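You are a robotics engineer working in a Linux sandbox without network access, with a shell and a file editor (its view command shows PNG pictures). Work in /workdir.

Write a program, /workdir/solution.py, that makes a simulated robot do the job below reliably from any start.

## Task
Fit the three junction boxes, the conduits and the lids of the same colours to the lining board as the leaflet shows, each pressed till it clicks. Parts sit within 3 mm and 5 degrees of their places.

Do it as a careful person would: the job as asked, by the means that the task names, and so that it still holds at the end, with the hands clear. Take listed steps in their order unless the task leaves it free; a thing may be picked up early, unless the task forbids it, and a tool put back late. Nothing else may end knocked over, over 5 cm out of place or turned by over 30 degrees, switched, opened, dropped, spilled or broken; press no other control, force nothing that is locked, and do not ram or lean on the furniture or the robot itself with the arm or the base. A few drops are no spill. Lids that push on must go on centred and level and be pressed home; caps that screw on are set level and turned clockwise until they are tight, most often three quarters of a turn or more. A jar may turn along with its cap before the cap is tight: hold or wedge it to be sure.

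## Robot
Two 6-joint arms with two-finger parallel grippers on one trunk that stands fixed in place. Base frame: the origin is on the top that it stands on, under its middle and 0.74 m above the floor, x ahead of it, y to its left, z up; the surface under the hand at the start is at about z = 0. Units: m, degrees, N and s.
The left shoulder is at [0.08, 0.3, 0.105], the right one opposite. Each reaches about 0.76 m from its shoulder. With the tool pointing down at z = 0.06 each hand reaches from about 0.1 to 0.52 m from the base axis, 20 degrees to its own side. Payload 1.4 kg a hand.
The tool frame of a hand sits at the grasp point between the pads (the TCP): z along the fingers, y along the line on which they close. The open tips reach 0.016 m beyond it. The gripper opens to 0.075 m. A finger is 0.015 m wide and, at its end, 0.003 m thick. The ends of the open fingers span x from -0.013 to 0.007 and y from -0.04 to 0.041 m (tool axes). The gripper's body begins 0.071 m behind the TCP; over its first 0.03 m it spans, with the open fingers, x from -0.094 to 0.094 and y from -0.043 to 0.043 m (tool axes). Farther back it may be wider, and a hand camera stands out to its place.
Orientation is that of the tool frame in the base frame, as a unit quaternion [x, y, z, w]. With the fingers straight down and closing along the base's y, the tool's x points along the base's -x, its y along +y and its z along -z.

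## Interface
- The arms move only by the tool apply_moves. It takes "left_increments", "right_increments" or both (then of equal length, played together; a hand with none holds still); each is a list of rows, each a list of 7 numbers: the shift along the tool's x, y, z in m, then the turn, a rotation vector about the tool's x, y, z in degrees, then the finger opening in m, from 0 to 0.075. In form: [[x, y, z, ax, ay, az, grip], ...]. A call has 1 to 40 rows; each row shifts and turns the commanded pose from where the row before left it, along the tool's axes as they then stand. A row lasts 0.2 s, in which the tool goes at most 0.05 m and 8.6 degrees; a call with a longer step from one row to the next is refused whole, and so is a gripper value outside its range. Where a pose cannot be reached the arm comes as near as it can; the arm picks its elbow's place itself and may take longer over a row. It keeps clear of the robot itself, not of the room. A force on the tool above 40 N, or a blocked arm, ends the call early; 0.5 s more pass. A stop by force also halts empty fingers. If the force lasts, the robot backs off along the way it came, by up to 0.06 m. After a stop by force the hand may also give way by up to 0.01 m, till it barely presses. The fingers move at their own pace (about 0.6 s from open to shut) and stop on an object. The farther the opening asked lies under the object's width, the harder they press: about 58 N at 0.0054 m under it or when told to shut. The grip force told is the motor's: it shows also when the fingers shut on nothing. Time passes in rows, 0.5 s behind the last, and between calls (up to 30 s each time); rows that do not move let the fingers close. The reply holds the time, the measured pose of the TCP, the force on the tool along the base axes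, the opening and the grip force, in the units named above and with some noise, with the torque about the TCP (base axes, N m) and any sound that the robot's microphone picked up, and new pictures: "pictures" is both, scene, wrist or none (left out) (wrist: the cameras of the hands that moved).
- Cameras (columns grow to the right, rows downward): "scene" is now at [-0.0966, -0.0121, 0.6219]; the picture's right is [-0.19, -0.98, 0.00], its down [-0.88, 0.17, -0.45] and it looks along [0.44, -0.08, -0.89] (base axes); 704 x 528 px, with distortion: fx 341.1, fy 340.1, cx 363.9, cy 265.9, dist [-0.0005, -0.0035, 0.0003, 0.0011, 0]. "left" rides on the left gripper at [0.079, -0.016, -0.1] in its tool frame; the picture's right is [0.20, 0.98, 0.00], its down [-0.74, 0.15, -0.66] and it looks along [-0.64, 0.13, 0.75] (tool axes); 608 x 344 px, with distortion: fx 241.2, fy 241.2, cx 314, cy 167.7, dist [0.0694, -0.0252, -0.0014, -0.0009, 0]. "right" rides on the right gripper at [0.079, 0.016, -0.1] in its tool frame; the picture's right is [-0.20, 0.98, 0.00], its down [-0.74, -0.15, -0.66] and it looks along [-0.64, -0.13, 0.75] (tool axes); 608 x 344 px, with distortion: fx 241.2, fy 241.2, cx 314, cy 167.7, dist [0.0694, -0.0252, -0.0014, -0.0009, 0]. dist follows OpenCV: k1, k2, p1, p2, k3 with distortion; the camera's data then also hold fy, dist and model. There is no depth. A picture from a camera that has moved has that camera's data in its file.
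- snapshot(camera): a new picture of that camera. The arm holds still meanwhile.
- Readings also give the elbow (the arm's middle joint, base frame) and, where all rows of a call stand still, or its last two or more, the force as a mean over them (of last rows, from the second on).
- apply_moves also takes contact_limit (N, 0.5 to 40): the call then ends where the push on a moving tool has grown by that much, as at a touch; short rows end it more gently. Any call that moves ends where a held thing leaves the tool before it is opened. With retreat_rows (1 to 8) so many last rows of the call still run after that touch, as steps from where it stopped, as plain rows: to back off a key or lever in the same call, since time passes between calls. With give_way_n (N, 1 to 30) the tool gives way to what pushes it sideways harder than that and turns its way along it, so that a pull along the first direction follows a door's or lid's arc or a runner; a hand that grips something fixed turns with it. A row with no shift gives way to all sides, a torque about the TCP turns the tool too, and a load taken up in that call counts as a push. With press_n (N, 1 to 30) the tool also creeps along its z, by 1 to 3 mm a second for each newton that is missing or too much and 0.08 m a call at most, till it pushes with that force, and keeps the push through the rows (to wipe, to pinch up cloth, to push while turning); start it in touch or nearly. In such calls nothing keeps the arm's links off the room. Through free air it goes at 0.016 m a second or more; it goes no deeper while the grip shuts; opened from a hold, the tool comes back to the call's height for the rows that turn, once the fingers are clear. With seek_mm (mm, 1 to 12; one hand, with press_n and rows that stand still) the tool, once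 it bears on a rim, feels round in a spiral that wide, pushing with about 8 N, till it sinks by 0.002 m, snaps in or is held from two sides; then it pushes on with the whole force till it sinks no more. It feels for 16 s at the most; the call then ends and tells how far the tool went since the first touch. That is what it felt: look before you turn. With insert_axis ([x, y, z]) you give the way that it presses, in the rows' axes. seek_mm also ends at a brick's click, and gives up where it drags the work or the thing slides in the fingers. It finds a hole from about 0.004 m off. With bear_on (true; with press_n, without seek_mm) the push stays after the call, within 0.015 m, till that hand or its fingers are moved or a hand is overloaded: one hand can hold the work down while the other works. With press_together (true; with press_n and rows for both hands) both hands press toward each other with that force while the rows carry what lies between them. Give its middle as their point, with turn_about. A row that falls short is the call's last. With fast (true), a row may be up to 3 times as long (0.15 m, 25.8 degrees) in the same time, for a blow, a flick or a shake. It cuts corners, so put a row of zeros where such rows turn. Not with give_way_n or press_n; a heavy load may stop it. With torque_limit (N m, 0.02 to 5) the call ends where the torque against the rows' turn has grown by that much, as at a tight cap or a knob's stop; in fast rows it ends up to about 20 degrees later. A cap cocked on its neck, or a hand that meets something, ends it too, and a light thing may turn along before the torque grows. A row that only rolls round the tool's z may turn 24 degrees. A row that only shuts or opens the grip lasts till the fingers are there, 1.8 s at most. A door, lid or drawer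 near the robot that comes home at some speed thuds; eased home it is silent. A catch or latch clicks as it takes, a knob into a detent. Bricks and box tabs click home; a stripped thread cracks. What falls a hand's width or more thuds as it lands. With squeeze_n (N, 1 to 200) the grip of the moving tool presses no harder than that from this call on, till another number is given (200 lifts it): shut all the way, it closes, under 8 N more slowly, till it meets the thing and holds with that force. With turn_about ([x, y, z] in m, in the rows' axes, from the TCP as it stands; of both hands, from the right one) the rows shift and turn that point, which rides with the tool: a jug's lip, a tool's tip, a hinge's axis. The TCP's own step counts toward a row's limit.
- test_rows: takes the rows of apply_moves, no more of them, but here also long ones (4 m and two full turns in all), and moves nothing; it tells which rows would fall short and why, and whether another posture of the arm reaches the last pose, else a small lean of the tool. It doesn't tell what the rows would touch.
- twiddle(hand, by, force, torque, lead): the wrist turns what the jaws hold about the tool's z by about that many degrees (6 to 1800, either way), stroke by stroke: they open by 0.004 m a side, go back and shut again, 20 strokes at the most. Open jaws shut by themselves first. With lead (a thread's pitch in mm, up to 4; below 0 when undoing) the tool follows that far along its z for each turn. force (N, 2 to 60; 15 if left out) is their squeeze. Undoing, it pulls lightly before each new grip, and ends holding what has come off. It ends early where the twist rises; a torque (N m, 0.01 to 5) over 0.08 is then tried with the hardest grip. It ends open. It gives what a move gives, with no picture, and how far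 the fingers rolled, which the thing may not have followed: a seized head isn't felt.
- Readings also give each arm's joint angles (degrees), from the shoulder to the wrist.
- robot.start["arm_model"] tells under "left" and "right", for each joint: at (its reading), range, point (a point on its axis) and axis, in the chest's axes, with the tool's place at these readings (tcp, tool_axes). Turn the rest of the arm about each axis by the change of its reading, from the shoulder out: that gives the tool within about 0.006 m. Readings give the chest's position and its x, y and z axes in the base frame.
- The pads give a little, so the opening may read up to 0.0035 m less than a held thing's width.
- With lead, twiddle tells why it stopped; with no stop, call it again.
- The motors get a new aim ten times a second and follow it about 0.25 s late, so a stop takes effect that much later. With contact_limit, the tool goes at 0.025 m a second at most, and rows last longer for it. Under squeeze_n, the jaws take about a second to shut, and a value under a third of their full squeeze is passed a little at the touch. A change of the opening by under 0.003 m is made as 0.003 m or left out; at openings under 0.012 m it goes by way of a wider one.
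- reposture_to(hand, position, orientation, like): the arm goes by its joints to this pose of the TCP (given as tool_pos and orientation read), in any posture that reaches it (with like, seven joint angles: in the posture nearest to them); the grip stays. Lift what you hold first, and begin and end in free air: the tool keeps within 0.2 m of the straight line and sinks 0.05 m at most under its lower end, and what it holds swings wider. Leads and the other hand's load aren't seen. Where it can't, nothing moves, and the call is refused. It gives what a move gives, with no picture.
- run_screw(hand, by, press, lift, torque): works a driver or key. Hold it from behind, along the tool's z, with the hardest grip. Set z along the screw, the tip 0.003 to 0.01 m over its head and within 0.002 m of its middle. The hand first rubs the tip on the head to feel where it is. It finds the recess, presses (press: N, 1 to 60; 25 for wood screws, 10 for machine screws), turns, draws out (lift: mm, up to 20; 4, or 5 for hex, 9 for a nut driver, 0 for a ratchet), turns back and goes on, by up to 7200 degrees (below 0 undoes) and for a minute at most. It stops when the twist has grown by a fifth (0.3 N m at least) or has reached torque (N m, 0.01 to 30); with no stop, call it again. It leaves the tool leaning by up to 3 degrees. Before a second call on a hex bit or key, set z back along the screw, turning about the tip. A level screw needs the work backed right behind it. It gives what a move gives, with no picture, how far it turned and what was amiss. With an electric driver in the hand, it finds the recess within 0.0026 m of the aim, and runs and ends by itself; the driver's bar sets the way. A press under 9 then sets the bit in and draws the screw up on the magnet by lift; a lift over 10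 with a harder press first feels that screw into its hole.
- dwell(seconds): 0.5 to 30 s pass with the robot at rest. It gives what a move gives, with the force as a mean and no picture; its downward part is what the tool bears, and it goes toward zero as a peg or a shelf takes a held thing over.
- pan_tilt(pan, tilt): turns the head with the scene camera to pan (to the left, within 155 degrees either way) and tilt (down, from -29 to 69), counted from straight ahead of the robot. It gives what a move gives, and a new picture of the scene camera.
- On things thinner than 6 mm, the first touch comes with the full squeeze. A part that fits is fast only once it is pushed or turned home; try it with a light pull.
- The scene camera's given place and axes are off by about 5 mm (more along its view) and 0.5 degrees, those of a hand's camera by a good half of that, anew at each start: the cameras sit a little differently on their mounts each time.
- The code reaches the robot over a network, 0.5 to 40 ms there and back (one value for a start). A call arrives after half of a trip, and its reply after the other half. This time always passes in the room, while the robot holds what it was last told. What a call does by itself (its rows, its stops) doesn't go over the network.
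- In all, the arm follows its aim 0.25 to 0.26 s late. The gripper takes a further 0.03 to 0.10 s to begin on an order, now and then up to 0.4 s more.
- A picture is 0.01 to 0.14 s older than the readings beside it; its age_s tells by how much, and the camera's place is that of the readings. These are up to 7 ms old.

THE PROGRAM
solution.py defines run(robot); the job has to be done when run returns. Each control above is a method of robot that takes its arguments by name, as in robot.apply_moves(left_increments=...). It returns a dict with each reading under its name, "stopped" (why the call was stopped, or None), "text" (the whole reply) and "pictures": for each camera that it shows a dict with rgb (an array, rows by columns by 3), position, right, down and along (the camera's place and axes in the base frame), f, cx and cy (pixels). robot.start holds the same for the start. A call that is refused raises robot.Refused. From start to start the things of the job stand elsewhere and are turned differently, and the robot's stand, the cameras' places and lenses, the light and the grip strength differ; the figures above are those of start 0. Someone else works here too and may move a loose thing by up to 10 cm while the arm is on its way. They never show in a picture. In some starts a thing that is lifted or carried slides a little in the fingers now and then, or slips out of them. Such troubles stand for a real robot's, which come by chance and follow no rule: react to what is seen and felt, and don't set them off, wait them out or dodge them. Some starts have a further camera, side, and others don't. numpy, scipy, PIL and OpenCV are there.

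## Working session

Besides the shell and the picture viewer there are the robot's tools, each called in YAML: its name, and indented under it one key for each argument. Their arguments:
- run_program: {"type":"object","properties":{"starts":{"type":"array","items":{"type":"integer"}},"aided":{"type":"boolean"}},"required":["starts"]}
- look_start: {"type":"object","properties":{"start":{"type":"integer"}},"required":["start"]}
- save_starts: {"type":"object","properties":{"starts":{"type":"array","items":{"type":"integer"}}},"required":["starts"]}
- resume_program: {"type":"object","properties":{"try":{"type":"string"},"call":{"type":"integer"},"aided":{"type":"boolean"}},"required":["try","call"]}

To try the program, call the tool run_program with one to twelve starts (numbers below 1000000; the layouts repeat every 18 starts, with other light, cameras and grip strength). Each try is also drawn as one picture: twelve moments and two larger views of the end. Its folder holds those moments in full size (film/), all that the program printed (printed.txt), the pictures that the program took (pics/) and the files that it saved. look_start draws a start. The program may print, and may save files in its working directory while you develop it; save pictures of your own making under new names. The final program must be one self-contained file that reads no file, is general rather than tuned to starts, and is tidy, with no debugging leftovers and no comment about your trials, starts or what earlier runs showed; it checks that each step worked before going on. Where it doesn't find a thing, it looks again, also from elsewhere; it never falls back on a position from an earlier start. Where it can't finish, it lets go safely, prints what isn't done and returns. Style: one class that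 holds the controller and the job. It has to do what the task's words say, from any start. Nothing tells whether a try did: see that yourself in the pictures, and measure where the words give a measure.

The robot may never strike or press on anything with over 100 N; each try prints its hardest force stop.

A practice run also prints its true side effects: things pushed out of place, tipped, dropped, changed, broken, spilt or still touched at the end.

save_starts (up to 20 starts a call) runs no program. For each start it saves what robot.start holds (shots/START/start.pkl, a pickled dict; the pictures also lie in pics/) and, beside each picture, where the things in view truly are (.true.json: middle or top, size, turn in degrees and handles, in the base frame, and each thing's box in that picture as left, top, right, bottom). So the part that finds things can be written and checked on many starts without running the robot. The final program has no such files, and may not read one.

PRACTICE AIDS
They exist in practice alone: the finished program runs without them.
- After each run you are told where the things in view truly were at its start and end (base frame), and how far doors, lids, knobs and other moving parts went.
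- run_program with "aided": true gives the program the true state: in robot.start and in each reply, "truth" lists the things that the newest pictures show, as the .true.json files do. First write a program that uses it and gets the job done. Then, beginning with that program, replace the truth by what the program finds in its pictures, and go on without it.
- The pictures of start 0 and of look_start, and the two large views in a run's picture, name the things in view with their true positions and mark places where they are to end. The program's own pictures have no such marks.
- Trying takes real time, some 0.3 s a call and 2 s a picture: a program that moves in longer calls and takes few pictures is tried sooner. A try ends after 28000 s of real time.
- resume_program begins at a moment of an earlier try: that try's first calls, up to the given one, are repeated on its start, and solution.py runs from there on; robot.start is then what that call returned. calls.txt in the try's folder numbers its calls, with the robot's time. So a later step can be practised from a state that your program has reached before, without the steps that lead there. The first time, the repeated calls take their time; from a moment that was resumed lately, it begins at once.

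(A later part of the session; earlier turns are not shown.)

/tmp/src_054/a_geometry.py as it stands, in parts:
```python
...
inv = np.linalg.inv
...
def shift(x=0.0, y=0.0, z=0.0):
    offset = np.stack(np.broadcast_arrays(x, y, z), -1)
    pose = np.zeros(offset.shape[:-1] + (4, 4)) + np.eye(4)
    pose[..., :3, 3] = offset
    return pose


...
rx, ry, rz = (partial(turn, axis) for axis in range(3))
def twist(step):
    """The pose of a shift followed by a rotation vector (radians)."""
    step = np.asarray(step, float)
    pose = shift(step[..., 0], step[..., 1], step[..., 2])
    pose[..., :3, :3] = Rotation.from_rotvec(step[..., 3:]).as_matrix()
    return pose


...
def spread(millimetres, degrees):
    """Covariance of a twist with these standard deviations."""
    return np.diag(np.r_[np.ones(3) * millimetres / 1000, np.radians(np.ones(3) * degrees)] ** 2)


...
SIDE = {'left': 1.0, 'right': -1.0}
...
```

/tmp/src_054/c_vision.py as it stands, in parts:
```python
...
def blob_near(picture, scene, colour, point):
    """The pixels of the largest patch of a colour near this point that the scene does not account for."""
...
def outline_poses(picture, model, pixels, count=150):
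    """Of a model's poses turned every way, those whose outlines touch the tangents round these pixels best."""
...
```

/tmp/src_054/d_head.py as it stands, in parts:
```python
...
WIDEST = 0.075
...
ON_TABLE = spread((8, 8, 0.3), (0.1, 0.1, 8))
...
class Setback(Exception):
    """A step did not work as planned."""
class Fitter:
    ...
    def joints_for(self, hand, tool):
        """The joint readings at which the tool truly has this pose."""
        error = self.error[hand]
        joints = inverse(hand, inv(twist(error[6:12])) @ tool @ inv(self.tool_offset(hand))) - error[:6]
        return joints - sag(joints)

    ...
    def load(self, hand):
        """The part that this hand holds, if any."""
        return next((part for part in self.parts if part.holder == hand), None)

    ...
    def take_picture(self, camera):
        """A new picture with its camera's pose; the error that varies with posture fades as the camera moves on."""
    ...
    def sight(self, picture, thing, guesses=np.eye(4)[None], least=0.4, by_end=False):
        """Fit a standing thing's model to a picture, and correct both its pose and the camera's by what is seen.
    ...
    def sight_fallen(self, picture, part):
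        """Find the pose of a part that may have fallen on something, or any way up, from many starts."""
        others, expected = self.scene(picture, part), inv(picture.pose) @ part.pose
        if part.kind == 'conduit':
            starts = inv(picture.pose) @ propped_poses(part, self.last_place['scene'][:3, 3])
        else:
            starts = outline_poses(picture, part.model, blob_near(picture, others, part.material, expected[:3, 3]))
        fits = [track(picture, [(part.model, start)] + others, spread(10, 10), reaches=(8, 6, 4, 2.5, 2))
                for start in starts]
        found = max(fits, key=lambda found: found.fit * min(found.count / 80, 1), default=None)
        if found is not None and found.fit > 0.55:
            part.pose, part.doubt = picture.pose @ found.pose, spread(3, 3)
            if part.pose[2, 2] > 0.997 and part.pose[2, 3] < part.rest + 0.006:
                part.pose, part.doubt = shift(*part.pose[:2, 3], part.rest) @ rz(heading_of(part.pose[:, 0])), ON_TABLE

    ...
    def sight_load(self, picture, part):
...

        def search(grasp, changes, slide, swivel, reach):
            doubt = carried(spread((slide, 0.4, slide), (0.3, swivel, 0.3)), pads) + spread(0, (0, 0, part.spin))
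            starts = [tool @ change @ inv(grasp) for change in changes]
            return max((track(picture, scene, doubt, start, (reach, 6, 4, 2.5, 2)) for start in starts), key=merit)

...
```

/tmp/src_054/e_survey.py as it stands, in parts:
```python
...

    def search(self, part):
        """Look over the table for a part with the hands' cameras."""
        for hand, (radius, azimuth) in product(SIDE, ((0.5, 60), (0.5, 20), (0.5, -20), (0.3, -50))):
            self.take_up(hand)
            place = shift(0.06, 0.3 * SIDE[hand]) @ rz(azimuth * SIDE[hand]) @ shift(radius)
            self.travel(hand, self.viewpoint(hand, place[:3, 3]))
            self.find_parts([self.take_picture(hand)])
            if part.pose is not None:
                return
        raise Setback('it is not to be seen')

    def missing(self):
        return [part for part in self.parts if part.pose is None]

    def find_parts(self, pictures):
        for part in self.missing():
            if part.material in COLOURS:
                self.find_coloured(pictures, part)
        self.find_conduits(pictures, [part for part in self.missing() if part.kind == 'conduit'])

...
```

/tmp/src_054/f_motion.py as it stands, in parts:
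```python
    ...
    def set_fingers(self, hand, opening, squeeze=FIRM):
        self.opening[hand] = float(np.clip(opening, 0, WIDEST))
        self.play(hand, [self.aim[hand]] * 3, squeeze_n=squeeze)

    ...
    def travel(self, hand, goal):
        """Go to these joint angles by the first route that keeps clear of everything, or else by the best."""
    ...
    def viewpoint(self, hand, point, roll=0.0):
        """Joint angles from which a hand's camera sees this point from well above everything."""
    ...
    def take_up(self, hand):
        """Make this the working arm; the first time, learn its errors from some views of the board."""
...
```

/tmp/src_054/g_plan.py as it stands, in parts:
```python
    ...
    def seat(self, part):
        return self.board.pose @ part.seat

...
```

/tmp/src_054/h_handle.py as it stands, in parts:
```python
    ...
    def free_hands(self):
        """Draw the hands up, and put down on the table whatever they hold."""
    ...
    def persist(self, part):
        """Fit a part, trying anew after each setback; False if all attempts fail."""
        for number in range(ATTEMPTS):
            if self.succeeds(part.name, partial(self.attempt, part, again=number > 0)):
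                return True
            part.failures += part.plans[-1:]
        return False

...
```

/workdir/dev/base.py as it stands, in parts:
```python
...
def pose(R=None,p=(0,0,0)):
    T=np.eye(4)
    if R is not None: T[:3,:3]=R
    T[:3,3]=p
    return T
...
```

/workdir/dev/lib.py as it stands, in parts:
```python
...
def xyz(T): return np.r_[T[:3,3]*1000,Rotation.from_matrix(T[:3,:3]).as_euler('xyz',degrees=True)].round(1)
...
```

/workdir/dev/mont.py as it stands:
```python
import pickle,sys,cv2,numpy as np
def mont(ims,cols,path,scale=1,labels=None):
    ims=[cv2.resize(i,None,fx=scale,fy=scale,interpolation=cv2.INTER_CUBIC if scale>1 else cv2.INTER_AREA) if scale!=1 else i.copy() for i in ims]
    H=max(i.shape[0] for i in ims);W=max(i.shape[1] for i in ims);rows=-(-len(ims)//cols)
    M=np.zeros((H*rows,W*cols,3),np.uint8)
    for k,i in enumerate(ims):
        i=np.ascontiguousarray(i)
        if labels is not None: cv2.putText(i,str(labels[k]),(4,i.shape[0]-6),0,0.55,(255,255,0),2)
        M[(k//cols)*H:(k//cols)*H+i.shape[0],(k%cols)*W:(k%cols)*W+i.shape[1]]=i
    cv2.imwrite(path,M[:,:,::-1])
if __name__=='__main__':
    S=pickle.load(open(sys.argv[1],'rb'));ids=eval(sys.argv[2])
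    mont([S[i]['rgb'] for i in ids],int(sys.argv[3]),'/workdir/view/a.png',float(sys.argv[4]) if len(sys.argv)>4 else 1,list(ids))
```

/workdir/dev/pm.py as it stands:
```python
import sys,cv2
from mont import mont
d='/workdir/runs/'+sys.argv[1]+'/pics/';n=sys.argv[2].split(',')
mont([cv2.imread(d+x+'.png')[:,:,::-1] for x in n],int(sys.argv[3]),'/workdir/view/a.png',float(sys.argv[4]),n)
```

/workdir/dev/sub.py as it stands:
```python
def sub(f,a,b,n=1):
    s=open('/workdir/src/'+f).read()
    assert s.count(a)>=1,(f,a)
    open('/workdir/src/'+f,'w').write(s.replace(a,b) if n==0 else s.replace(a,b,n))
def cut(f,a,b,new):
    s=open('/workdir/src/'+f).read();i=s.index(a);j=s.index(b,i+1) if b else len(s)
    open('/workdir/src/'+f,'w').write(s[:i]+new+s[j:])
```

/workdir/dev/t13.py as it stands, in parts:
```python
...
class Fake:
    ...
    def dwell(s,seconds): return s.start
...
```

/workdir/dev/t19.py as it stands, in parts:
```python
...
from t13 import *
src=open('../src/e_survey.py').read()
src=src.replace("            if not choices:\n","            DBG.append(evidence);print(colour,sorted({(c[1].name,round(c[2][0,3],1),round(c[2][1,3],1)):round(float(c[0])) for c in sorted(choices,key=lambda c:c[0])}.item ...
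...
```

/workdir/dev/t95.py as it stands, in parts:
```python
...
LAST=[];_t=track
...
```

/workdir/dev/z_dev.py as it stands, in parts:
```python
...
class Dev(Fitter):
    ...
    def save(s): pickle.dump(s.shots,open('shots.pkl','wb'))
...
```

run_program:
  starts: [300,301,302,303,304,305,306,307,308,309,310,311]

```text
start 300: the program ran to its end; ended at 847 s after 386 calls; force stops 0; side effects: none; picture: runs/053_start300/film.png
truly, at the start (base frame, m): junction box middle [0.065, -0.126, 0.027], turned -156.0 degrees; box lid middle [0.209, -0.259, 0.014], turned -17.0 degrees; junction box middle [0.416, -0.226, 0.027], turned 111.0 degrees; box lid middle [0.446, -0.342, 0.014], turned 1.0 degrees; junction box middle [0.323, -0.194, 0.027], turned 171.0 degrees; box lid middle [0.535, -0.216, 0.014], turned -135.0 degrees; long conduit middle [0.311, 0.58, 0.01], turned 11.0 degrees; medium conduit middle [0.357, 0.341, 0.01], turned 0.0 degrees; short conduit middle [0.36, 0.384, 0.022], turned -90.0 degrees; leaflet middle [0.566, 0.061, 0.133], turned -88.0 degrees
truly, at the end (base frame, m): junction box middle [0.255, 0.23, 0.056], turned -90.0 degrees; box lid middle [0.255, 0.23, 0.09], turned 89.0 degrees; junction box middle [0.255, -0.03, 0.056], turned -89.0 degrees; box lid middle [0.255, -0.03, 0.09], turned 90.0 degrees; junction box middle [0.395, -0.03, 0.056], turned -90.0 degrees; box lid middle [0.395, -0.03, 0.09], turned -90.0 degrees; long conduit middle [0.395, 0.134, 0.064], turned -90.0 degrees; medium conduit middle [0.255, 0.1, 0.064], turned -90.0 degrees; short conduit middle [0.325, -0.03, 0.064], turned -90.0 degrees
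blue box: it is not where it was seen
All parts are fitted.

start 301: the program ran to its end; ended at 718 s after 345 calls; force stops 0; side effects: none; picture: runs/053_start301/film.png
truly, at the start (base frame, m): junction box middle [0.084, -0.105, 0.027], turned -104.0 degrees; box lid middle [0.445, -0.261, 0.014], turned 119.0 degrees; junction box middle [0.526, -0.447, 0.027], turned -168.0 degrees; box lid middle [0.332, -0.317, 0.014], turned 149.0 degrees; junction box middle [0.229, -0.233, 0.027], turned -74.0 degrees; box lid middle [0.204, -0.37, 0.014], turned 36.0 degrees; long conduit middle [0.3, 0.51, 0.01], turned -4.0 degrees; medium conduit middle [0.36, 0.394, 0.022], turned 0.0 degrees; short conduit middle [0.473, 0.349, 0.01], turned -92.0 degrees; leaflet middle [0.603, 0.088, 0.133], turned -90.0 degrees; insulating tape middle [0.71, 0.55, 0.01], turned -90.0 degrees
truly, at the end (base frame, m): junction box middle [0.255, 0.18, 0.056], turned -90.0 degrees; box lid middle [0.255, 0.18, 0.09], turned 180.0 degrees; junction box middle [0.255, -0.08, 0.056], turned -90.0 degrees; box lid middle [0.255, -0.08, 0.09], turned -180.0 degrees; junction box middle [0.395, -0.08, 0.056], turned -90.0 degrees; box lid middle [0.395, -0.08, 0.09], turned 0.0 degrees; long conduit middle [0.395, 0.084, 0.064], turned -90.0 degrees; medium conduit middle [0.255, 0.05, 0.064], turned -90.0 degrees; short conduit middle [0.325, -0.08, 0.064], turned -90.0 degrees
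All parts are fitted.

start 302: the program ran to its end; ended at 860 s after 403 calls; force stops 0; side effects: none; picture: runs/053_start302/film.png
truly, at the start (base frame, m): junction box middle [0.345, -0.18, 0.027], turned -152.0 degrees; box lid middle [0.566, -0.281, 0.014], turned 176.0 degrees; junction box middle [0.519, -0.186, 0.027], turned 46.0 degrees; box lid middle [0.158, 0.039, 0.014], turned -60.0 degrees; junction box middle [0.386, -0.352, 0.027], turned -152.0 degrees; box lid middle [0.044, -0.138, 0.014], turned 2.0 degrees; long conduit middle [0.346, 0.589, 0.01], turned -140.0 degrees; medium conduit middle [0.36, 0.444, 0.022], turned 0.0 degrees; short conduit middle [0.27, 0.36, 0.016], turned 90.0 degrees; leaflet middle [0.553, 0.148, 0.133], turned -84.0 degrees
truly, at the end (base frame, m): junction box middle [0.255, 0.23, 0.056], turned -90.0 degrees; box lid middle [0.255, 0.23, 0.09], turned 1.0 degrees; junction box middle [0.255, -0.03, 0.056], turned -90.0 degrees; box lid middle [0.255, -0.03, 0.09], turned -91.0 degrees; junction box middle [0.395, -0.03, 0.056], turned -90.0 degrees; box lid middle [0.395, -0.03, 0.09], turned 91.0 degrees; long conduit middle [0.395, 0.134, 0.064], turned 90.0 degrees; medium conduit middle [0.255, 0.1, 0.064], turned -90.0 degrees; short conduit middle [0.325, -0.03, 0.064], turned 90.0 degrees
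All parts are fitted.

start 303: the program ran to its end; ended at 660 s after 319 calls; force stops 0; side effects: none; picture: runs/053_start303/film.png
truly, at the start (base frame, m): junction box middle [0.145, -0.56, 0.027], turned -129.0 degrees; box lid middle [0.468, -0.681, 0.014], turned 160.0 degrees; junction box middle [0.401, -0.592, 0.027], turned 15.0 degrees; box lid middle [0.162, -0.658, 0.014], turned -168.0 degrees; junction box middle [0.372, -0.446, 0.027], turned 134.0 degrees; box lid middle [0.272, -0.54, 0.014], turned 67.0 degrees; long conduit middle [0.431, 0.26, 0.01], turned -30.0 degrees; medium conduit middle [0.36, 0.144, 0.022], turned 0.0 degrees; short conduit middle [0.292, 0.068, 0.01], turned 4.0 degrees; insulating tape middle [0.71, 0.3, 0.01], turned -90.0 degrees
truly, at the end (base frame, m): junction box middle [0.255, -0.07, 0.056], turned -90.0 degrees; box lid middle [0.255, -0.07, 0.09], turned -180.0 degrees; junction box middle [0.255, -0.33, 0.056], turned -91.0 degrees; box lid middle [0.255, -0.33, 0.09], turned -90.0 degrees; junction box middle [0.395, -0.33, 0.056], turned -90.0 degrees; box lid middle [0.395, -0.33, 0.09], turned 90.0 degrees; long conduit middle [0.395, -0.166, 0.064], turned -90.0 degrees; medium conduit middle [0.255, -0.2, 0.064], turned 90.0 degrees; short conduit middle [0.325, -0.33, 0.064], turned -90.0 degrees
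All parts are fitted.

start 304: the program ran to its end; ended at 761 s after 362 calls; force stops 0; side effects: none; picture: runs/053_start304/film.png
truly, at the start (base frame, m): junction box middle [0.478, -0.208, 0.027], turned 27.0 degrees; box lid middle [0.232, -0.336, 0.014], turned 0.0 degrees; junction box middle [0.599, -0.234, 0.027], turned -42.0 degrees; box lid middle [0.289, -0.23, 0.014], turned 150.0 degrees; junction box middle [0.163, -0.093, 0.027], turned -47.0 degrees; box lid middle [0.335, -0.337, 0.014], turned -12.0 degrees; long conduit middle [0.4, 0.542, 0.01], turned -51.0 degrees; medium conduit middle [0.283, 0.271, 0.012], turned -173.0 degrees; short conduit middle [0.46, 0.306, 0.01], turned 21.0 degrees; leaflet middle [0.627, 0.084, 0.133], turned -92.0 degrees; insulating tape middle [0.71, 0.55, 0.01], turned -90.0 degrees
truly, at the end (base frame, m): junction box middle [0.255, 0.18, 0.056], turned -90.0 degrees; box lid middle [0.255, 0.18, 0.09], turned 89.0 degrees; junction box middle [0.255, -0.08, 0.056], turned -90.0 degrees; box lid middle [0.255, -0.08, 0.09], turned -180.0 degrees; junction box middle [0.395, -0.08, 0.056], turned -90.0 degrees; box lid middle [0.395, -0.08, 0.09], turned 0.0 degrees; long conduit middle [0.395, 0.084, 0.064], turned 90.0 degrees; medium conduit middle [0.255, 0.05, 0.064], turned 90.0 degrees; short conduit middle [0.325, -0.08, 0.064], turned 90.0 degrees
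All parts are fitted.

start 305: the program ran to its end; ended at 884 s after 428 calls; force stops 0; side effects: none; picture: runs/053_start305/film.png
truly, at the start (base frame, m): junction box middle [0.491, -0.351, 0.027], turned 65.0 degrees; box lid middle [0.641, -0.359, 0.014], turned -42.0 degrees; junction box middle [0.131, -0.463, 0.027], turned -120.0 degrees; junction box middle [0.205, -0.37, 0.027], turned -164.0 degrees; box lid middle [0.276, -0.602, 0.014], turned -70.0 degrees; long conduit middle [0.343, 0.364, 0.01], turned 179.0 degrees; medium conduit middle [0.331, 0.306, 0.022], turned 180.0 degrees; short conduit middle [0.266, 0.129, 0.01], turned -101.0 degrees; insulating tape middle [0.71, 0.4, 0.01], turned -90.0 degrees; leaflet middle [0.63, -0.021, 0.133], turned -84.0 degrees
truly, at the end (base frame, m): junction box middle [0.255, 0.03, 0.056], turned -90.0 degrees; box lid middle [0.255, 0.03, 0.09], turned 0.0 degrees; junction box middle [0.255, -0.23, 0.056], turned -90.0 degrees; box lid middle [0.255, -0.23, 0.09], turned -90.0 degrees; junction box middle [0.395, -0.23, 0.056], turned -90.0 degrees; box lid middle [0.395, -0.23, 0.09], turned 0.0 degrees; long conduit middle [0.395, -0.066, 0.064], turned 90.0 degrees; medium conduit middle [0.255, -0.1, 0.064], turned 90.0 degrees; short conduit middle [0.325, -0.23, 0.064], turned -88.0 degrees
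All parts are fitted.

start 306: the program ran to its end; ended at 966 s after 440 calls; force stops 0; side effects: none; picture: runs/053_start306/film.png
truly, at the start (base frame, m): junction box middle [0.555, -0.403, 0.027], turned 74.0 degrees; box lid middle [0.406, -0.584, 0.014], turned 58.0 degrees; junction box middle [0.344, -0.439, 0.027], turned 38.0 degrees; box lid middle [0.203, -0.387, 0.014], turned 101.0 degrees; junction box middle [0.462, -0.375, 0.027], turned 82.0 degrees; box lid middle [0.087, -0.473, 0.014], turned -53.0 degrees; long conduit middle [0.277, 0.281, 0.019], turned 180.0 degrees; medium conduit middle [0.297, 0.361, 0.01], turned 178.0 degrees; short conduit middle [0.418, 0.158, 0.01], turned -179.0 degrees; insulating tape middle [0.71, 0.4, 0.01], turned -90.0 degrees; leaflet middle [0.572, -0.085, 0.133], turned -96.0 degrees
truly, at the end (base frame, m): junction box middle [0.255, 0.03, 0.056], turned -90.0 degrees; box lid middle [0.255, 0.03, 0.09], turned -180.0 degrees; junction box middle [0.255, -0.23, 0.056], turned -90.0 degrees; box lid middle [0.255, -0.23, 0.09], turned -180.0 degrees; junction box middle [0.395, -0.23, 0.056], turned -90.0 degrees; box lid middle [0.395, -0.23, 0.09], turned 91.0 degrees; long conduit middle [0.395, -0.066, 0.064], turned 90.0 degrees; medium conduit middle [0.255, -0.1, 0.064], turned 90.0 degrees; short conduit middle [0.325, -0.23, 0.064], turned 90.0 degrees
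short conduit: it is not where it was seen
All parts are fitted.

start 307: the program ran to its end; ended at 1131 s after 583 calls; force stops 0; side effects: none; picture: runs/053_start307/film.png
truly, at the start (base frame, m): junction box middle [0.284, -0.375, 0.027], turned -162.0 degrees; box lid middle [0.15, -0.426, 0.014], turned -17.0 degrees; junction box middle [0.549, -0.406, 0.027], turned -130.0 degrees; box lid middle [0.198, -0.556, 0.014], turned -36.0 degrees; junction box middle [0.41, -0.445, 0.027], turned 3.0 degrees; box lid middle [0.312, -0.6, 0.014], turned -82.0 degrees; long conduit middle [0.36, 0.306, 0.022], turned 0.0 degrees; medium conduit middle [0.36, 0.244, 0.022], turned 0.0 degrees; short conduit middle [0.433, 0.145, 0.012], turned 144.0 degrees; insulating tape middle [0.71, 0.4, 0.01], turned -90.0 degrees; leaflet middle [0.614, -0.051, 0.133], turned -99.0 degrees
truly, at the end (base frame, m): junction box middle [0.255, 0.03, 0.056], turned -90.0 degrees; box lid middle [0.255, 0.03, 0.091], turned 90.0 degrees; junction box middle [0.255, -0.23, 0.056], turned -90.0 degrees; box lid middle [0.198, -0.556, 0.014], turned -36.0 degrees; junction box middle [0.395, -0.23, 0.056], turned -90.0 degrees; box lid middle [0.312, -0.6, 0.014], turned -82.0 degrees; long conduit middle [0.395, -0.066, 0.064], turned -90.0 degrees; medium conduit middle [0.255, -0.1, 0.064], turned -90.0 degrees; short conduit middle [0.325, -0.23, 0.064], turned -96.0 degrees
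orange lid: the arm was stopped
orange lid: it is not to be seen
orange lid: it is not to be seen
orange lid: it is not to be seen
orange lid: it is not to be seen
orange lid: it is not to be seen
orange lid: it is not to be seen
orange lid: it is not to be seen
Not done: orange lid, blue lid, green lid

start 308: the program ran to its end; ended at 719 s after 342 calls; force stops 0; side effects: none; picture: runs/053_start308/film.png
truly, at the start (base frame, m): junction box middle [0.245, -0.337, 0.027], turned -177.0 degrees; box lid middle [0.304, -0.449, 0.014], turned -119.0 degrees; junction box middle [0.387, -0.268, 0.027], turned -167.0 degrees; box lid middle [0.146, -0.188, 0.014], turned -180.0 degrees; junction box middle [0.299, -0.256, 0.027], turned -87.0 degrees; box lid middle [0.55, -0.429, 0.014], turned 36.0 degrees; long conduit middle [0.365, 0.466, 0.01], turned -20.0 degrees; medium conduit middle [0.36, 0.344, 0.022], turned 0.0 degrees; short conduit middle [0.461, 0.264, 0.01], turned 168.0 degrees; leaflet middle [0.582, -0.079, 0.133], turned -97.0 degrees; insulating tape middle [0.71, 0.5, 0.01], turned -90.0 degrees
truly, at the end (base frame, m): junction box middle [0.255, 0.13, 0.056], turned -91.0 degrees; box lid middle [0.255, 0.13, 0.09], turned 0.0 degrees; junction box middle [0.255, -0.13, 0.056], turned -90.0 degrees; box lid middle [0.255, -0.13, 0.09], turned 180.0 degrees; junction box middle [0.395, -0.13, 0.056], turned -90.0 degrees; box lid middle [0.395, -0.13, 0.09], turned 90.0 degrees; long conduit middle [0.395, 0.034, 0.064], turned -90.0 degrees; medium conduit middle [0.255, 0.0, 0.064], turned -90.0 degrees; short conduit middle [0.325, -0.13, 0.064], turned 90.0 degrees
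green box: it is not seen in the hand
All parts are fitted.

start 309: the program ran to its end; ended at 873 s after 409 calls; force stops 0; side effects: none; picture: runs/053_start309/film.png
truly, at the start (base frame, m): junction box middle [0.515, -0.262, 0.027], turned -37.0 degrees; box lid middle [0.459, -0.507, 0.014], turned 155.0 degrees; junction box middle [0.362, -0.378, 0.027], turned 21.0 degrees; box lid middle [0.311, -0.495, 0.014], turned -63.0 degrees; junction box middle [0.242, -0.308, 0.027], turned 49.0 degrees; box lid middle [0.193, -0.48, 0.014], turned 73.0 degrees; long conduit middle [0.351, 0.499, 0.01], turned -4.0 degrees; medium conduit middle [0.36, 0.344, 0.022], turned 0.0 degrees; short conduit middle [0.302, 0.218, 0.012], turned -86.0 degrees; leaflet middle [0.569, 0.088, 0.133], turned -75.0 degrees; insulating tape middle [0.71, 0.5, 0.01], turned -90.0 degrees
truly, at the end (base frame, m): junction box middle [0.255, 0.13, 0.056], turned -90.0 degrees; box lid middle [0.255, 0.13, 0.09], turned -90.0 degrees; junction box middle [0.255, -0.13, 0.056], turned -90.0 degrees; box lid middle [0.255, -0.13, 0.09], turned 0.0 degrees; junction box middle [0.395, -0.13, 0.056], turned -90.0 degrees; box lid middle [0.395, -0.13, 0.09], turned 180.0 degrees; long conduit middle [0.395, 0.034, 0.064], turned -90.0 degrees; medium conduit middle [0.255, 0.0, 0.064], turned -90.0 degrees; short conduit middle [0.325, -0.13, 0.064], turned 90.0 degrees
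orange box: it is not where it was seen
All parts are fitted.

start 310: the program ran to its end; ended at 1106 s after 494 calls; force stops 0; side effects: none; picture: runs/053_start310/film.png
truly, at the start (base frame, m): junction box middle [0.126, -0.618, 0.027], turned -34.0 degrees; box lid middle [0.274, -0.551, 0.014], turned -173.0 degrees; junction box middle [0.394, -0.513, 0.027], turned 66.0 degrees; box lid middle [0.136, -0.499, 0.014], turned 63.0 degrees; junction box middle [0.514, -0.696, 0.027], turned -65.0 degrees; box lid middle [0.585, -0.59, 0.014], turned -117.0 degrees; long conduit middle [0.288, 0.267, 0.01], turned 22.0 degrees; medium conduit middle [0.237, 0.064, 0.016], turned 31.0 degrees; short conduit middle [0.476, -0.134, 0.01], turned -176.0 degrees; insulating tape middle [0.71, 0.3, 0.01], turned -90.0 degrees
truly, at the end (base frame, m): junction box middle [0.255, -0.07, 0.056], turned -90.0 degrees; box lid middle [0.255, -0.07, 0.09], turned -90.0 degrees; junction box middle [0.255, -0.33, 0.056], turned -91.0 degrees; box lid middle [0.255, -0.33, 0.09], turned -180.0 degrees; junction box middle [0.395, -0.33, 0.056], turned -90.0 degrees; box lid middle [0.395, -0.33, 0.09], turned -90.0 degrees; long conduit middle [0.395, -0.166, 0.064], turned -90.0 degrees; medium conduit middle [0.255, -0.2, 0.064], turned 90.0 degrees; short conduit middle [0.325, -0.33, 0.064], turned 90.0 degrees
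orange box: the arm was stopped
orange box: it is not where it was seen
blue box: it is not where it was seen
All parts are fitted.

start 311: the program ran to its end; ended at 830 s after 385 calls; force stops 0; side effects: none; picture: runs/053_start311/film.png
truly, at the start (base frame, m): junction box middle [0.182, -0.092, 0.027], turned 83.0 degrees; box lid middle [0.294, -0.302, 0.014], turned -19.0 degrees; junction box middle [0.465, -0.136, 0.027], turned 15.0 degrees; box lid middle [0.181, -0.177, 0.014], turned -118.0 degrees; junction box middle [0.428, -0.259, 0.027], turned 133.0 degrees; box lid middle [0.342, -0.113, 0.014], turned 42.0 degrees; long conduit middle [0.375, 0.717, 0.01], turned 35.0 degrees; medium conduit middle [0.256, 0.506, 0.017], turned -170.0 degrees; short conduit middle [0.325, 0.442, 0.01], turned 80.0 degrees; leaflet middle [0.614, 0.198, 0.133], turned -78.0 degrees
truly, at the end (base frame, m): junction box middle [0.255, 0.33, 0.056], turned -89.0 degrees; box lid middle [0.255, 0.33, 0.09], turned -179.0 degrees; junction box middle [0.255, 0.07, 0.056], turned -90.0 degrees; box lid middle [0.255, 0.07, 0.09], turned -90.0 degrees; junction box middle [0.395, 0.07, 0.056], turned -90.0 degrees; box lid middle [0.395, 0.07, 0.09], turned 90.0 degrees; long conduit middle [0.395, 0.234, 0.064], turned -90.0 degrees; medium conduit middle [0.255, 0.2, 0.064], turned 90.0 degrees; short conduit middle [0.325, 0.07, 0.064], turned 90.0 degrees
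All parts are fitted.
```

```bash
cd /workdir; ls runs/053_start307/pics | grep png | tr '\n' ' ' | sed 's/.png//g' | cut -c1-2400; echo; head -3 runs/053_start307/calls.txt; grep -n -i "stop\|left the" runs/053_start307/calls.txt runs/053_start310/calls.txt | cut -c1-250; ls runs/053_start307
```

```text
000_left 000_right 000_scene 010_scene 012_scene 013_scene 015_scene 016_scene 018_scene 022_right 024_right 027_right 029_right 032_right 034_right 042_right 046_right 052_right 055_right 072_right 075_right 077_right 082_right 091_right 099_right 101_right 103_right 108_right 115_right 119_right 134_right 136_right 138_right 142_right 149_right 152_right 155_right 169_right 172_right 174_right 178_right 185_right 188_right 191_right 201_right 208_left 211_left 213_left 215_left 217_left 219_left 226_left 230_left 232_left 243_left 245_left 247_left 251_left 257_left 260_left 271_left 278_right 280_right 284_right 295_scene 297_scene 298_scene 300_scene 301_scene 303_scene 306_scene 308_scene 309_scene 311_scene 312_scene 314_scene 318_left 320_left 322_left 324_left 331_right 333_right 335_right 337_right 343_scene 345_scene 346_scene 348_scene 349_scene 351_scene 354_scene 356_scene 357_scene 359_scene 360_scene 362_scene 366_left 368_left 370_left 372_left 379_right 381_right 383_right 385_right 391_scene 393_scene 394_scene 396_scene 397_scene 399_scene 402_scene 404_scene 405_scene 407_scene 408_scene 410_scene 414_left 416_left 418_left 420_left 426_right 428_right 431_right 433_right 439_scene 441_scene 442_scene 444_scene 445_scene 447_scene 450_scene 452_scene 453_scene 455_scene 456_scene 458_scene 462_left 464_left 466_left 468_left 474_right 476_right 478_right 481_right 487_scene 489_scene 490_scene 492_scene 493_scene 495_scene 498_scene 500_scene 501_scene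 503_scene 504_scene 506_scene 510_left 512_left 514_left 516_left 522_right 524_right 526_right 528_right 535_scene 537_scene 538_scene 540_scene 541_scene 543_scene 546_scene 548_scene 549_scene 551_scene 552_scene 554_scene 558_left 560_left 562_left 564_left 570_right 572_right 574_right 576_right 583_scene 585_scene 586_scene 588_scene 589_scene 591_scene 594_scene 596_scene 597_scene 599_scene 600_scene 602_scene 606_left 608_left 610_left 612_left 618_right 620_right 622_right 624_right 

1 2.3 s apply_moves
2 7.0 s apply_moves
3 9.4 s apply_moves
calls.txt
film
film.png
pics
printed.txt
solution.py
```

```bash
cd /workdir/runs; python3 - <<'E'
import glob,re,collections
for b in sorted({d[:3] for d in glob.glob('0[2-5]*_start*')}):
    n=0;big=[];outs=[];starts=0
    for f in sorted(glob.glob(b+'_start*/log.txt')):
        t=open(f).read();starts+=1;first=False
        for l in t.split('\n'):
            if re.search(r'fingers 0 ',l): first=True
            m=re.search(r'load (\w+) fit ([\d.]+).*in tool \[(.*)\]',l)
            if m and first:
                first=False;n+=1;v=[float(x) for x in m[3].split()]
                if m[1]=='False' or abs(v[2])>4 or abs(v[0])>4 or abs(v[4])>6: big.append('%s:%s'%(f.split('/')[0][9:],'F' if m[1]=='False' else '%.0f,%.0f,%.0f°'%(v[0],v[2],v[4])))
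            if 'left the tool' in l: outs.append(f.split('/')[0][9:])
    if n>20: print(b,starts,'runs',n,'loads; big',big,'OUT',outs)
E
```

```text
021 3 runs 30 loads; big ['20:-5,12,1°', '22:1,8,-1°', '22:-1,-4,2°'] OUT []
022 6 runs 57 loads; big [] OUT []
024 4 runs 33 loads; big ['31:2,14,-2°'] OUT []
025 4 runs 35 loads; big ['19:6,12,-9°', '23:-1,9,-4°', '23:7,5,-1°'] OUT []
026 4 runs 46 loads; big ['28:-6,2,-0°'] OUT []
027 6 runs 56 loads; big ['32:4,6,2°', '32:2,-4,-8°', '32:7,-2,-2°', '34:2,5,2°', '35:F', '35:F'] OUT []
029 6 runs 69 loads; big ['34:2,8,0°'] OUT []
030 12 runs 115 loads; big ['50:3,-5,-5°', '52:2,6,-1°', '52:2,2,-11°'] OUT ['53']
032 6 runs 56 loads; big ['42:-0,6,-1°', '50:3,-5,-5°', '53:2,14,-3°'] OUT []
034 12 runs 134 loads; big ['50:-2,-4,-0°', '50:4,-2,-3°'] OUT []
036 2 runs 22 loads; big [] OUT []
045 12 runs 132 loads; big ['212:6,-5,-5°', '216:4,12,12°', '220:5,-0,-1°'] OUT ['213', '216']
049 4 runs 74 loads; big ['221:F', '221:3,10,-20°', '221:3,8,6°', '222:1,6,-0°', '223:2,7,-20°', '223:7,7,-1°'] OUT ['221']
050 12 runs 135 loads; big ['226:1,4,0°', '228:2,6,0°', '229:F', '229:1,6,-5°', '229:4,-4,-3°', '231:1,5,-2°'] OUT ['213']
051 8 runs 49 loads; big ['237:-1,5,-0°', '237:2,5,-5°', '242:1,6,-6°', '242:0,8,-7°', '243:1,1,7°'] OUT []
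052 8 runs 45 loads; big ['248:2,11,-11°', '248:-1,6,10°', '248:F', '248:2,5,-4°'] OUT ['246']
```

```bash
cd /workdir/dev; python3 pm.py 053_start307 284_right,303_scene,322_left,324_left,335_right,337_right 3 0.8
```

```text
(no output)
```

View /workdir/view/a.png

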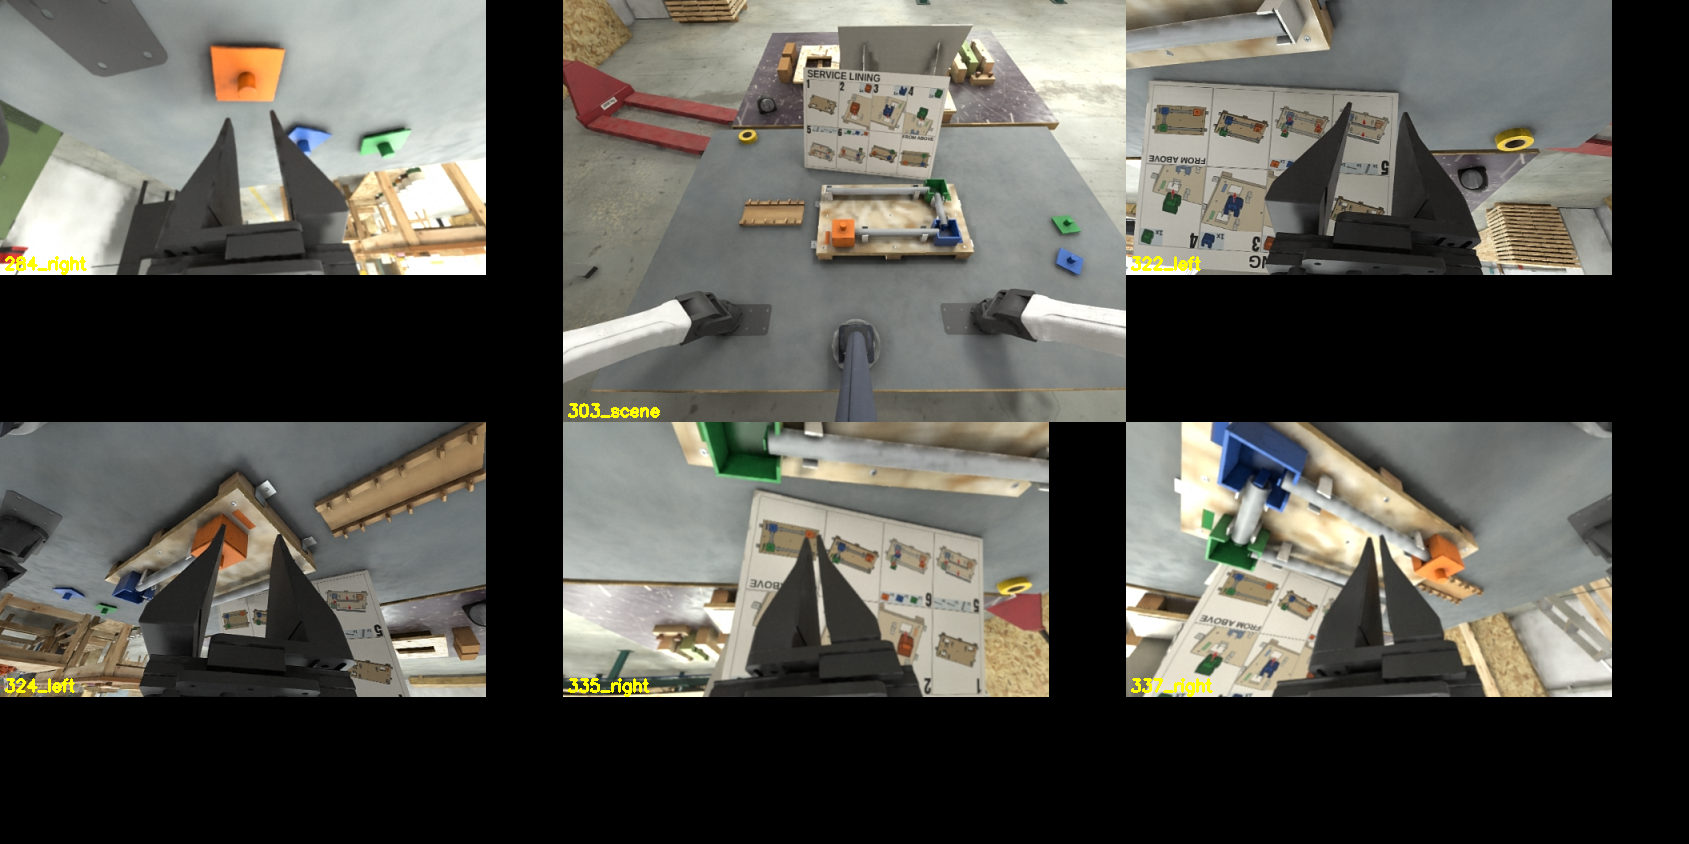

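```bash
cd /workdir/dev; python3 - <<'E'
from sub import *
cut('e_survey.py','    def search(','    def missing','''    def search(self, part):
        """Look over the table for a part with the hands' cameras.

        A part that got lost and shows nowhere is next looked for on its seat: a lid blends in with its own box.
        """
        for hand, (radius, azimuth) in product(SIDE, ((0.5, 60), (0.5, 20), (0.5, -20), (0.3, -50))):
            self.take_up(hand)
            self.opening[hand] = WIDEST
            place = shift(0.06, 0.3 * SIDE[hand]) @ rz(azimuth * SIDE[hand]) @ shift(radius)
            self.travel(hand, self.viewpoint(hand, place[:3, 3]))
            self.find_parts([self.take_picture(hand)])
            if part.pose is not None:
                return
        if not part.failures:
            raise Setback('it is not to be seen')
        part.pose, part.doubt = self.seat(part), ON_TABLE

''')
sub('d_head.py','''            starts = outline_poses(picture, part.model, blob_near(picture, others, part.material, expected[:3, 3]))
''','''            blob = blob_near(picture, others, part.material, expected[:3, 3])
            steps = np.random.default_rng(0).multivariate_normal(np.zeros(6), spread((7, 7, 4), (9, 9, 26)), 200)
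            starts = [expected, *expected @ twist(steps), *outline_poses(picture, part.model, blob)]
''')
E
cat > r17.py <<'E'
class Dropper(Dev):
    dropped=set()
    def line_up(s,h,part,pose):
        if part.kind!='lid' or part.name in s.dropped: return super().line_up(h,part,pose)
        s.dropped.add(part.name);rng=s.rng
        T=shift(*rng.normal(0,0.007,2),rng.uniform(0.012,0.03))@pose@rz(rng.normal(0,12))@part.grasp
        s.travel(h,s.joints_for(h,T));log('DROP',part.name,s.off(part));s.set_fingers(h,0.04);s.robot.dwell(seconds=1);s.set_fingers(h,0)
        raise Setback('let go')
    def note(s,p,e):
        log('SETBACK #%d'%s.robot.n,p.name,e);s.count[p.name]=s.count.get(p.name,0)+1
        if s.count[p.name]>3: raise KeyError
def run(robot):
    F=Dropper(Spy(robot));F.rng=np.random.default_rng(int(robot.start['pictures']['scene']['rgb'].sum()));F.count={}
    try:
        for p in F.parts[:3]+F.parts[6:]:
            try: ok=F.persist(p)
            except KeyError: print('FAILED',p.name);F.free_hands()
    finally: F.save()
E
cat > t99.py <<'E'
from t95 import *
import re
for run in sys.argv[1:]:
    L=open(f'../runs/{run}/log.txt').read()
    for m in re.finditer(r'pic(\d+) #\d+ sight (\w+ lid) True fit ([\d.]+).*\n CHECK',L):
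        F,p,rgb,s=load(run,int(m[1]));part=next(x for x in F.parts if x.name==m[2]);F.sight(p,F.board);part.pose=F.seat(part);LAST.clear();t=time.time();F.sight_fallen(p,part)
        print(run,m[2],m[3],'%.0fs'%(time.time()-t),np.round(sorted([x.fit for x in LAST])[::-1][:3],2),xyz(inv(F.seat(part))@part.pose))
    load.__defaults__[0].clear()
E
OMP_NUM_THREADS=1 python3 t99.py 050_start225 050_start226 050_start227 > /tmp/a.txt & OMP_NUM_THREADS=1 python3 t99.py 050_start228 050_start229 050_start230; wait; cat /tmp/a.txt
```

```text
050_start228 orange lid 0.84 11s [0.85 0.85 0.84] [ 0.8  0.9  0.   0.8 -0.   0.3]
050_start228 blue lid 0.89 12s [0.91 0.9  0.89] [ 1.   1.6 -1.8 -0.1  0.5 -0.4]
050_start228 green lid 0.75 12s [0.79 0.78 0.77] [ 1.9  1.4 -1.9  0.  -0.5 -0.4]
050_start229 orange lid 0.75 9s [0.8  0.79 0.79] [ 0.1  3.2 -2.2  1.8  1.6  2.3]
050_start229 blue lid 0.76 11s [0.85 0.84 0.84] [ 1.1  1.4 -1.9  0.8  1.1 -0.2]
050_start229 green lid 0.71 9s [0.8  0.79 0.78] [ 2.4 -0.5 -0.9 -0.2 -4.1  0.5]
050_start230 orange lid 0.79 9s [0.88 0.87 0.86] [ 1.   0.3 -0.6 -0.   0.6 -0.4]
050_start230 blue lid 0.66 11s [0.85 0.79 0.79] [ 2.3  1.3 -2.3  0.7 -1.2 -1. ]
050_start230 green lid 0.78 9s [0.86 0.86 0.86] [ 1.4 -0.8 -0.9 -0.2 -0.  -0.1]
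050_start225 orange lid 0.70 9s [0.89 0.89 0.89] [ 0.6  1.6 -1.   1.1  0.3  0.8]
050_start225 blue lid 0.80 13s [0.83 0.82 0.82] [ 1.3  1.  -1.2 -0.6  0.5  0. ]
050_start225 green lid 0.80 12s [0.89 0.88 0.88] [ 0.5  0.1  0.1 -0.6  1.   0.1]
050_start226 orange lid 0.90 9s [0.91 0.9  0.89] [ 1.1  3.3 -2.7  2.  -1.3  0.9]
050_start226 blue lid 0.85 11s [0.91 0.91 0.9 ] [-0.6  0.6 -1.2  1.6  1.8 -0.2]
050_start226 green lid 0.91 11s [0.94 0.93 0.92] [ 0.6 -0.1  0.4 -0.4  0.8 -0.2]
050_start227 orange lid 0.86 9s [0.88 0.87 0.87] [ 1.4  1.  -1.4  0.1  0.4  0.6]
050_start227 blue lid 0.75 11s [0.77 0.76 0.76] [ 1.  -0.6 -1.1 -0.6 -0.2 -0.3]
050_start227 green lid 0.93 9s [0.94 0.94 0.94] [-0.  -0.  -0.4  1.1  1.1 -0.2]
```

```bash
cd /workdir; ls; ls src dev; wc -l src/*.py solution.py; cat mk mkfinal; cat dev/final_tail.py; diff -r src /tmp/src_054
```

```text
__pycache__
dev
mk
mkfinal
pics
runs
shots
solution.py
src
start0
view
dev:
ba.py
base.py
boards.pkl
bp.pkl
bp2.pkl
e1.py
e2.py
e3.py
e4.py
e5.py
e6.py
eq.py
final_tail.py
kin0.py
lib.py
log.txt
mod.py
mont.py
ov.py
pm.py
r1.py
r10.py
r11.py
r12.py
r13.py
r14.py
r15.py
r16.py
r17.py
r2.py
r3.py
r9.py
reg.py
rv.py
sub.py
sumlog.sh
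t1.py
t10.py
t11.py
t12.py
t13.py
t14.py
t15.py
t16.py
t17.py
t18.py
t19.py
t2.py
t20.py
t21.py
t22.py
t23.py
t24.py
t25.py
t26.py
t27.py
t28.py
t29.py
t3.py
t30.py
t31.py
t32.py
t33.py
t34.py
t35.py
t36.py
t37.py
t38.py
t39.py
t4.py
t40.py
t41.py
t42.py
t43.py
t44.py
t45.py
t46.py
t47.py
t48.py
t49.py
t5.py
t50.py
t51.py
t52.py
t53.py
t54.py
t55.py
t56.py
t57.py
t58.py
t59.py
t6.py
t60.py
t61.py
t62.py
t63.py
t64.py
t65.py
t66.py
t67.py
t68.py
t69.py
t7.py
t70.py
t71.py
t72.py
t73.py
t74.py
t75.py
t76.py
t77.py
t78.py
t8.py
t80.py
t81.py
t82.py
t83.py
t84.py
t85.py
t86.py
t87.py
t88.py
t89.py
t9.py
t90.py
t91.py
t92.py
t93.py
t94.py
t95.py
t96.py
t97.py
t98.py
t99.py
vis.py
z_dev.py
zone.pkl
zonep.pkl

src:
a_geometry.py
b_models.py
c_vision.py
d_head.py
e_survey.py
f_motion.py
g_plan.py
h_handle.py
   176 src/a_geometry.py
   254 src/b_models.py
   299 src/c_vision.py
   208 src/d_head.py
   195 src/e_survey.py
   189 src/f_motion.py
    86 src/g_plan.py
   249 src/h_handle.py
  1652 solution.py
  3308 total
#!/bin/bash
cd /workdir; cat src/[a-y]_*.py dev/z_dev.py dev/$1.py > solution.py; python3 -m py_compile solution.py
#!/bin/bash
cd /workdir; cat src/[a-y]_*.py dev/final_tail.py > solution.py; python3 -m py_compile solution.py


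def run(robot):
    Fitter(robot).work()
diff -r src/d_head.py /tmp/src_054/d_head.py
156,158c156
<             blob = blob_near(picture, others, part.material, expected[:3, 3])
<             steps = np.random.default_rng(0).multivariate_normal(np.zeros(6), spread((7, 7, 4), (9, 9, 26)), 200)
<             starts = [expected, *expected @ twist(steps), *outline_poses(picture, part.model, blob)]
---
>             starts = outline_poses(picture, part.model, blob_near(picture, others, part.material, expected[:3, 3]))
diff -r src/e_survey.py /tmp/src_054/e_survey.py
26,29c26
<         """Look over the table for a part with the hands' cameras.
< 
<         A part that got lost and shows nowhere is next looked for on its seat: a lid blends in with its own box.
<         """
---
>         """Look over the table for a part with the hands' cameras."""
32d28
<             self.opening[hand] = WIDEST
38,40c34
<         if not part.failures:
<             raise Setback('it is not to be seen')
<         part.pose, part.doubt = self.seat(part), ON_TABLE
---
>         raise Setback('it is not to be seen')
```

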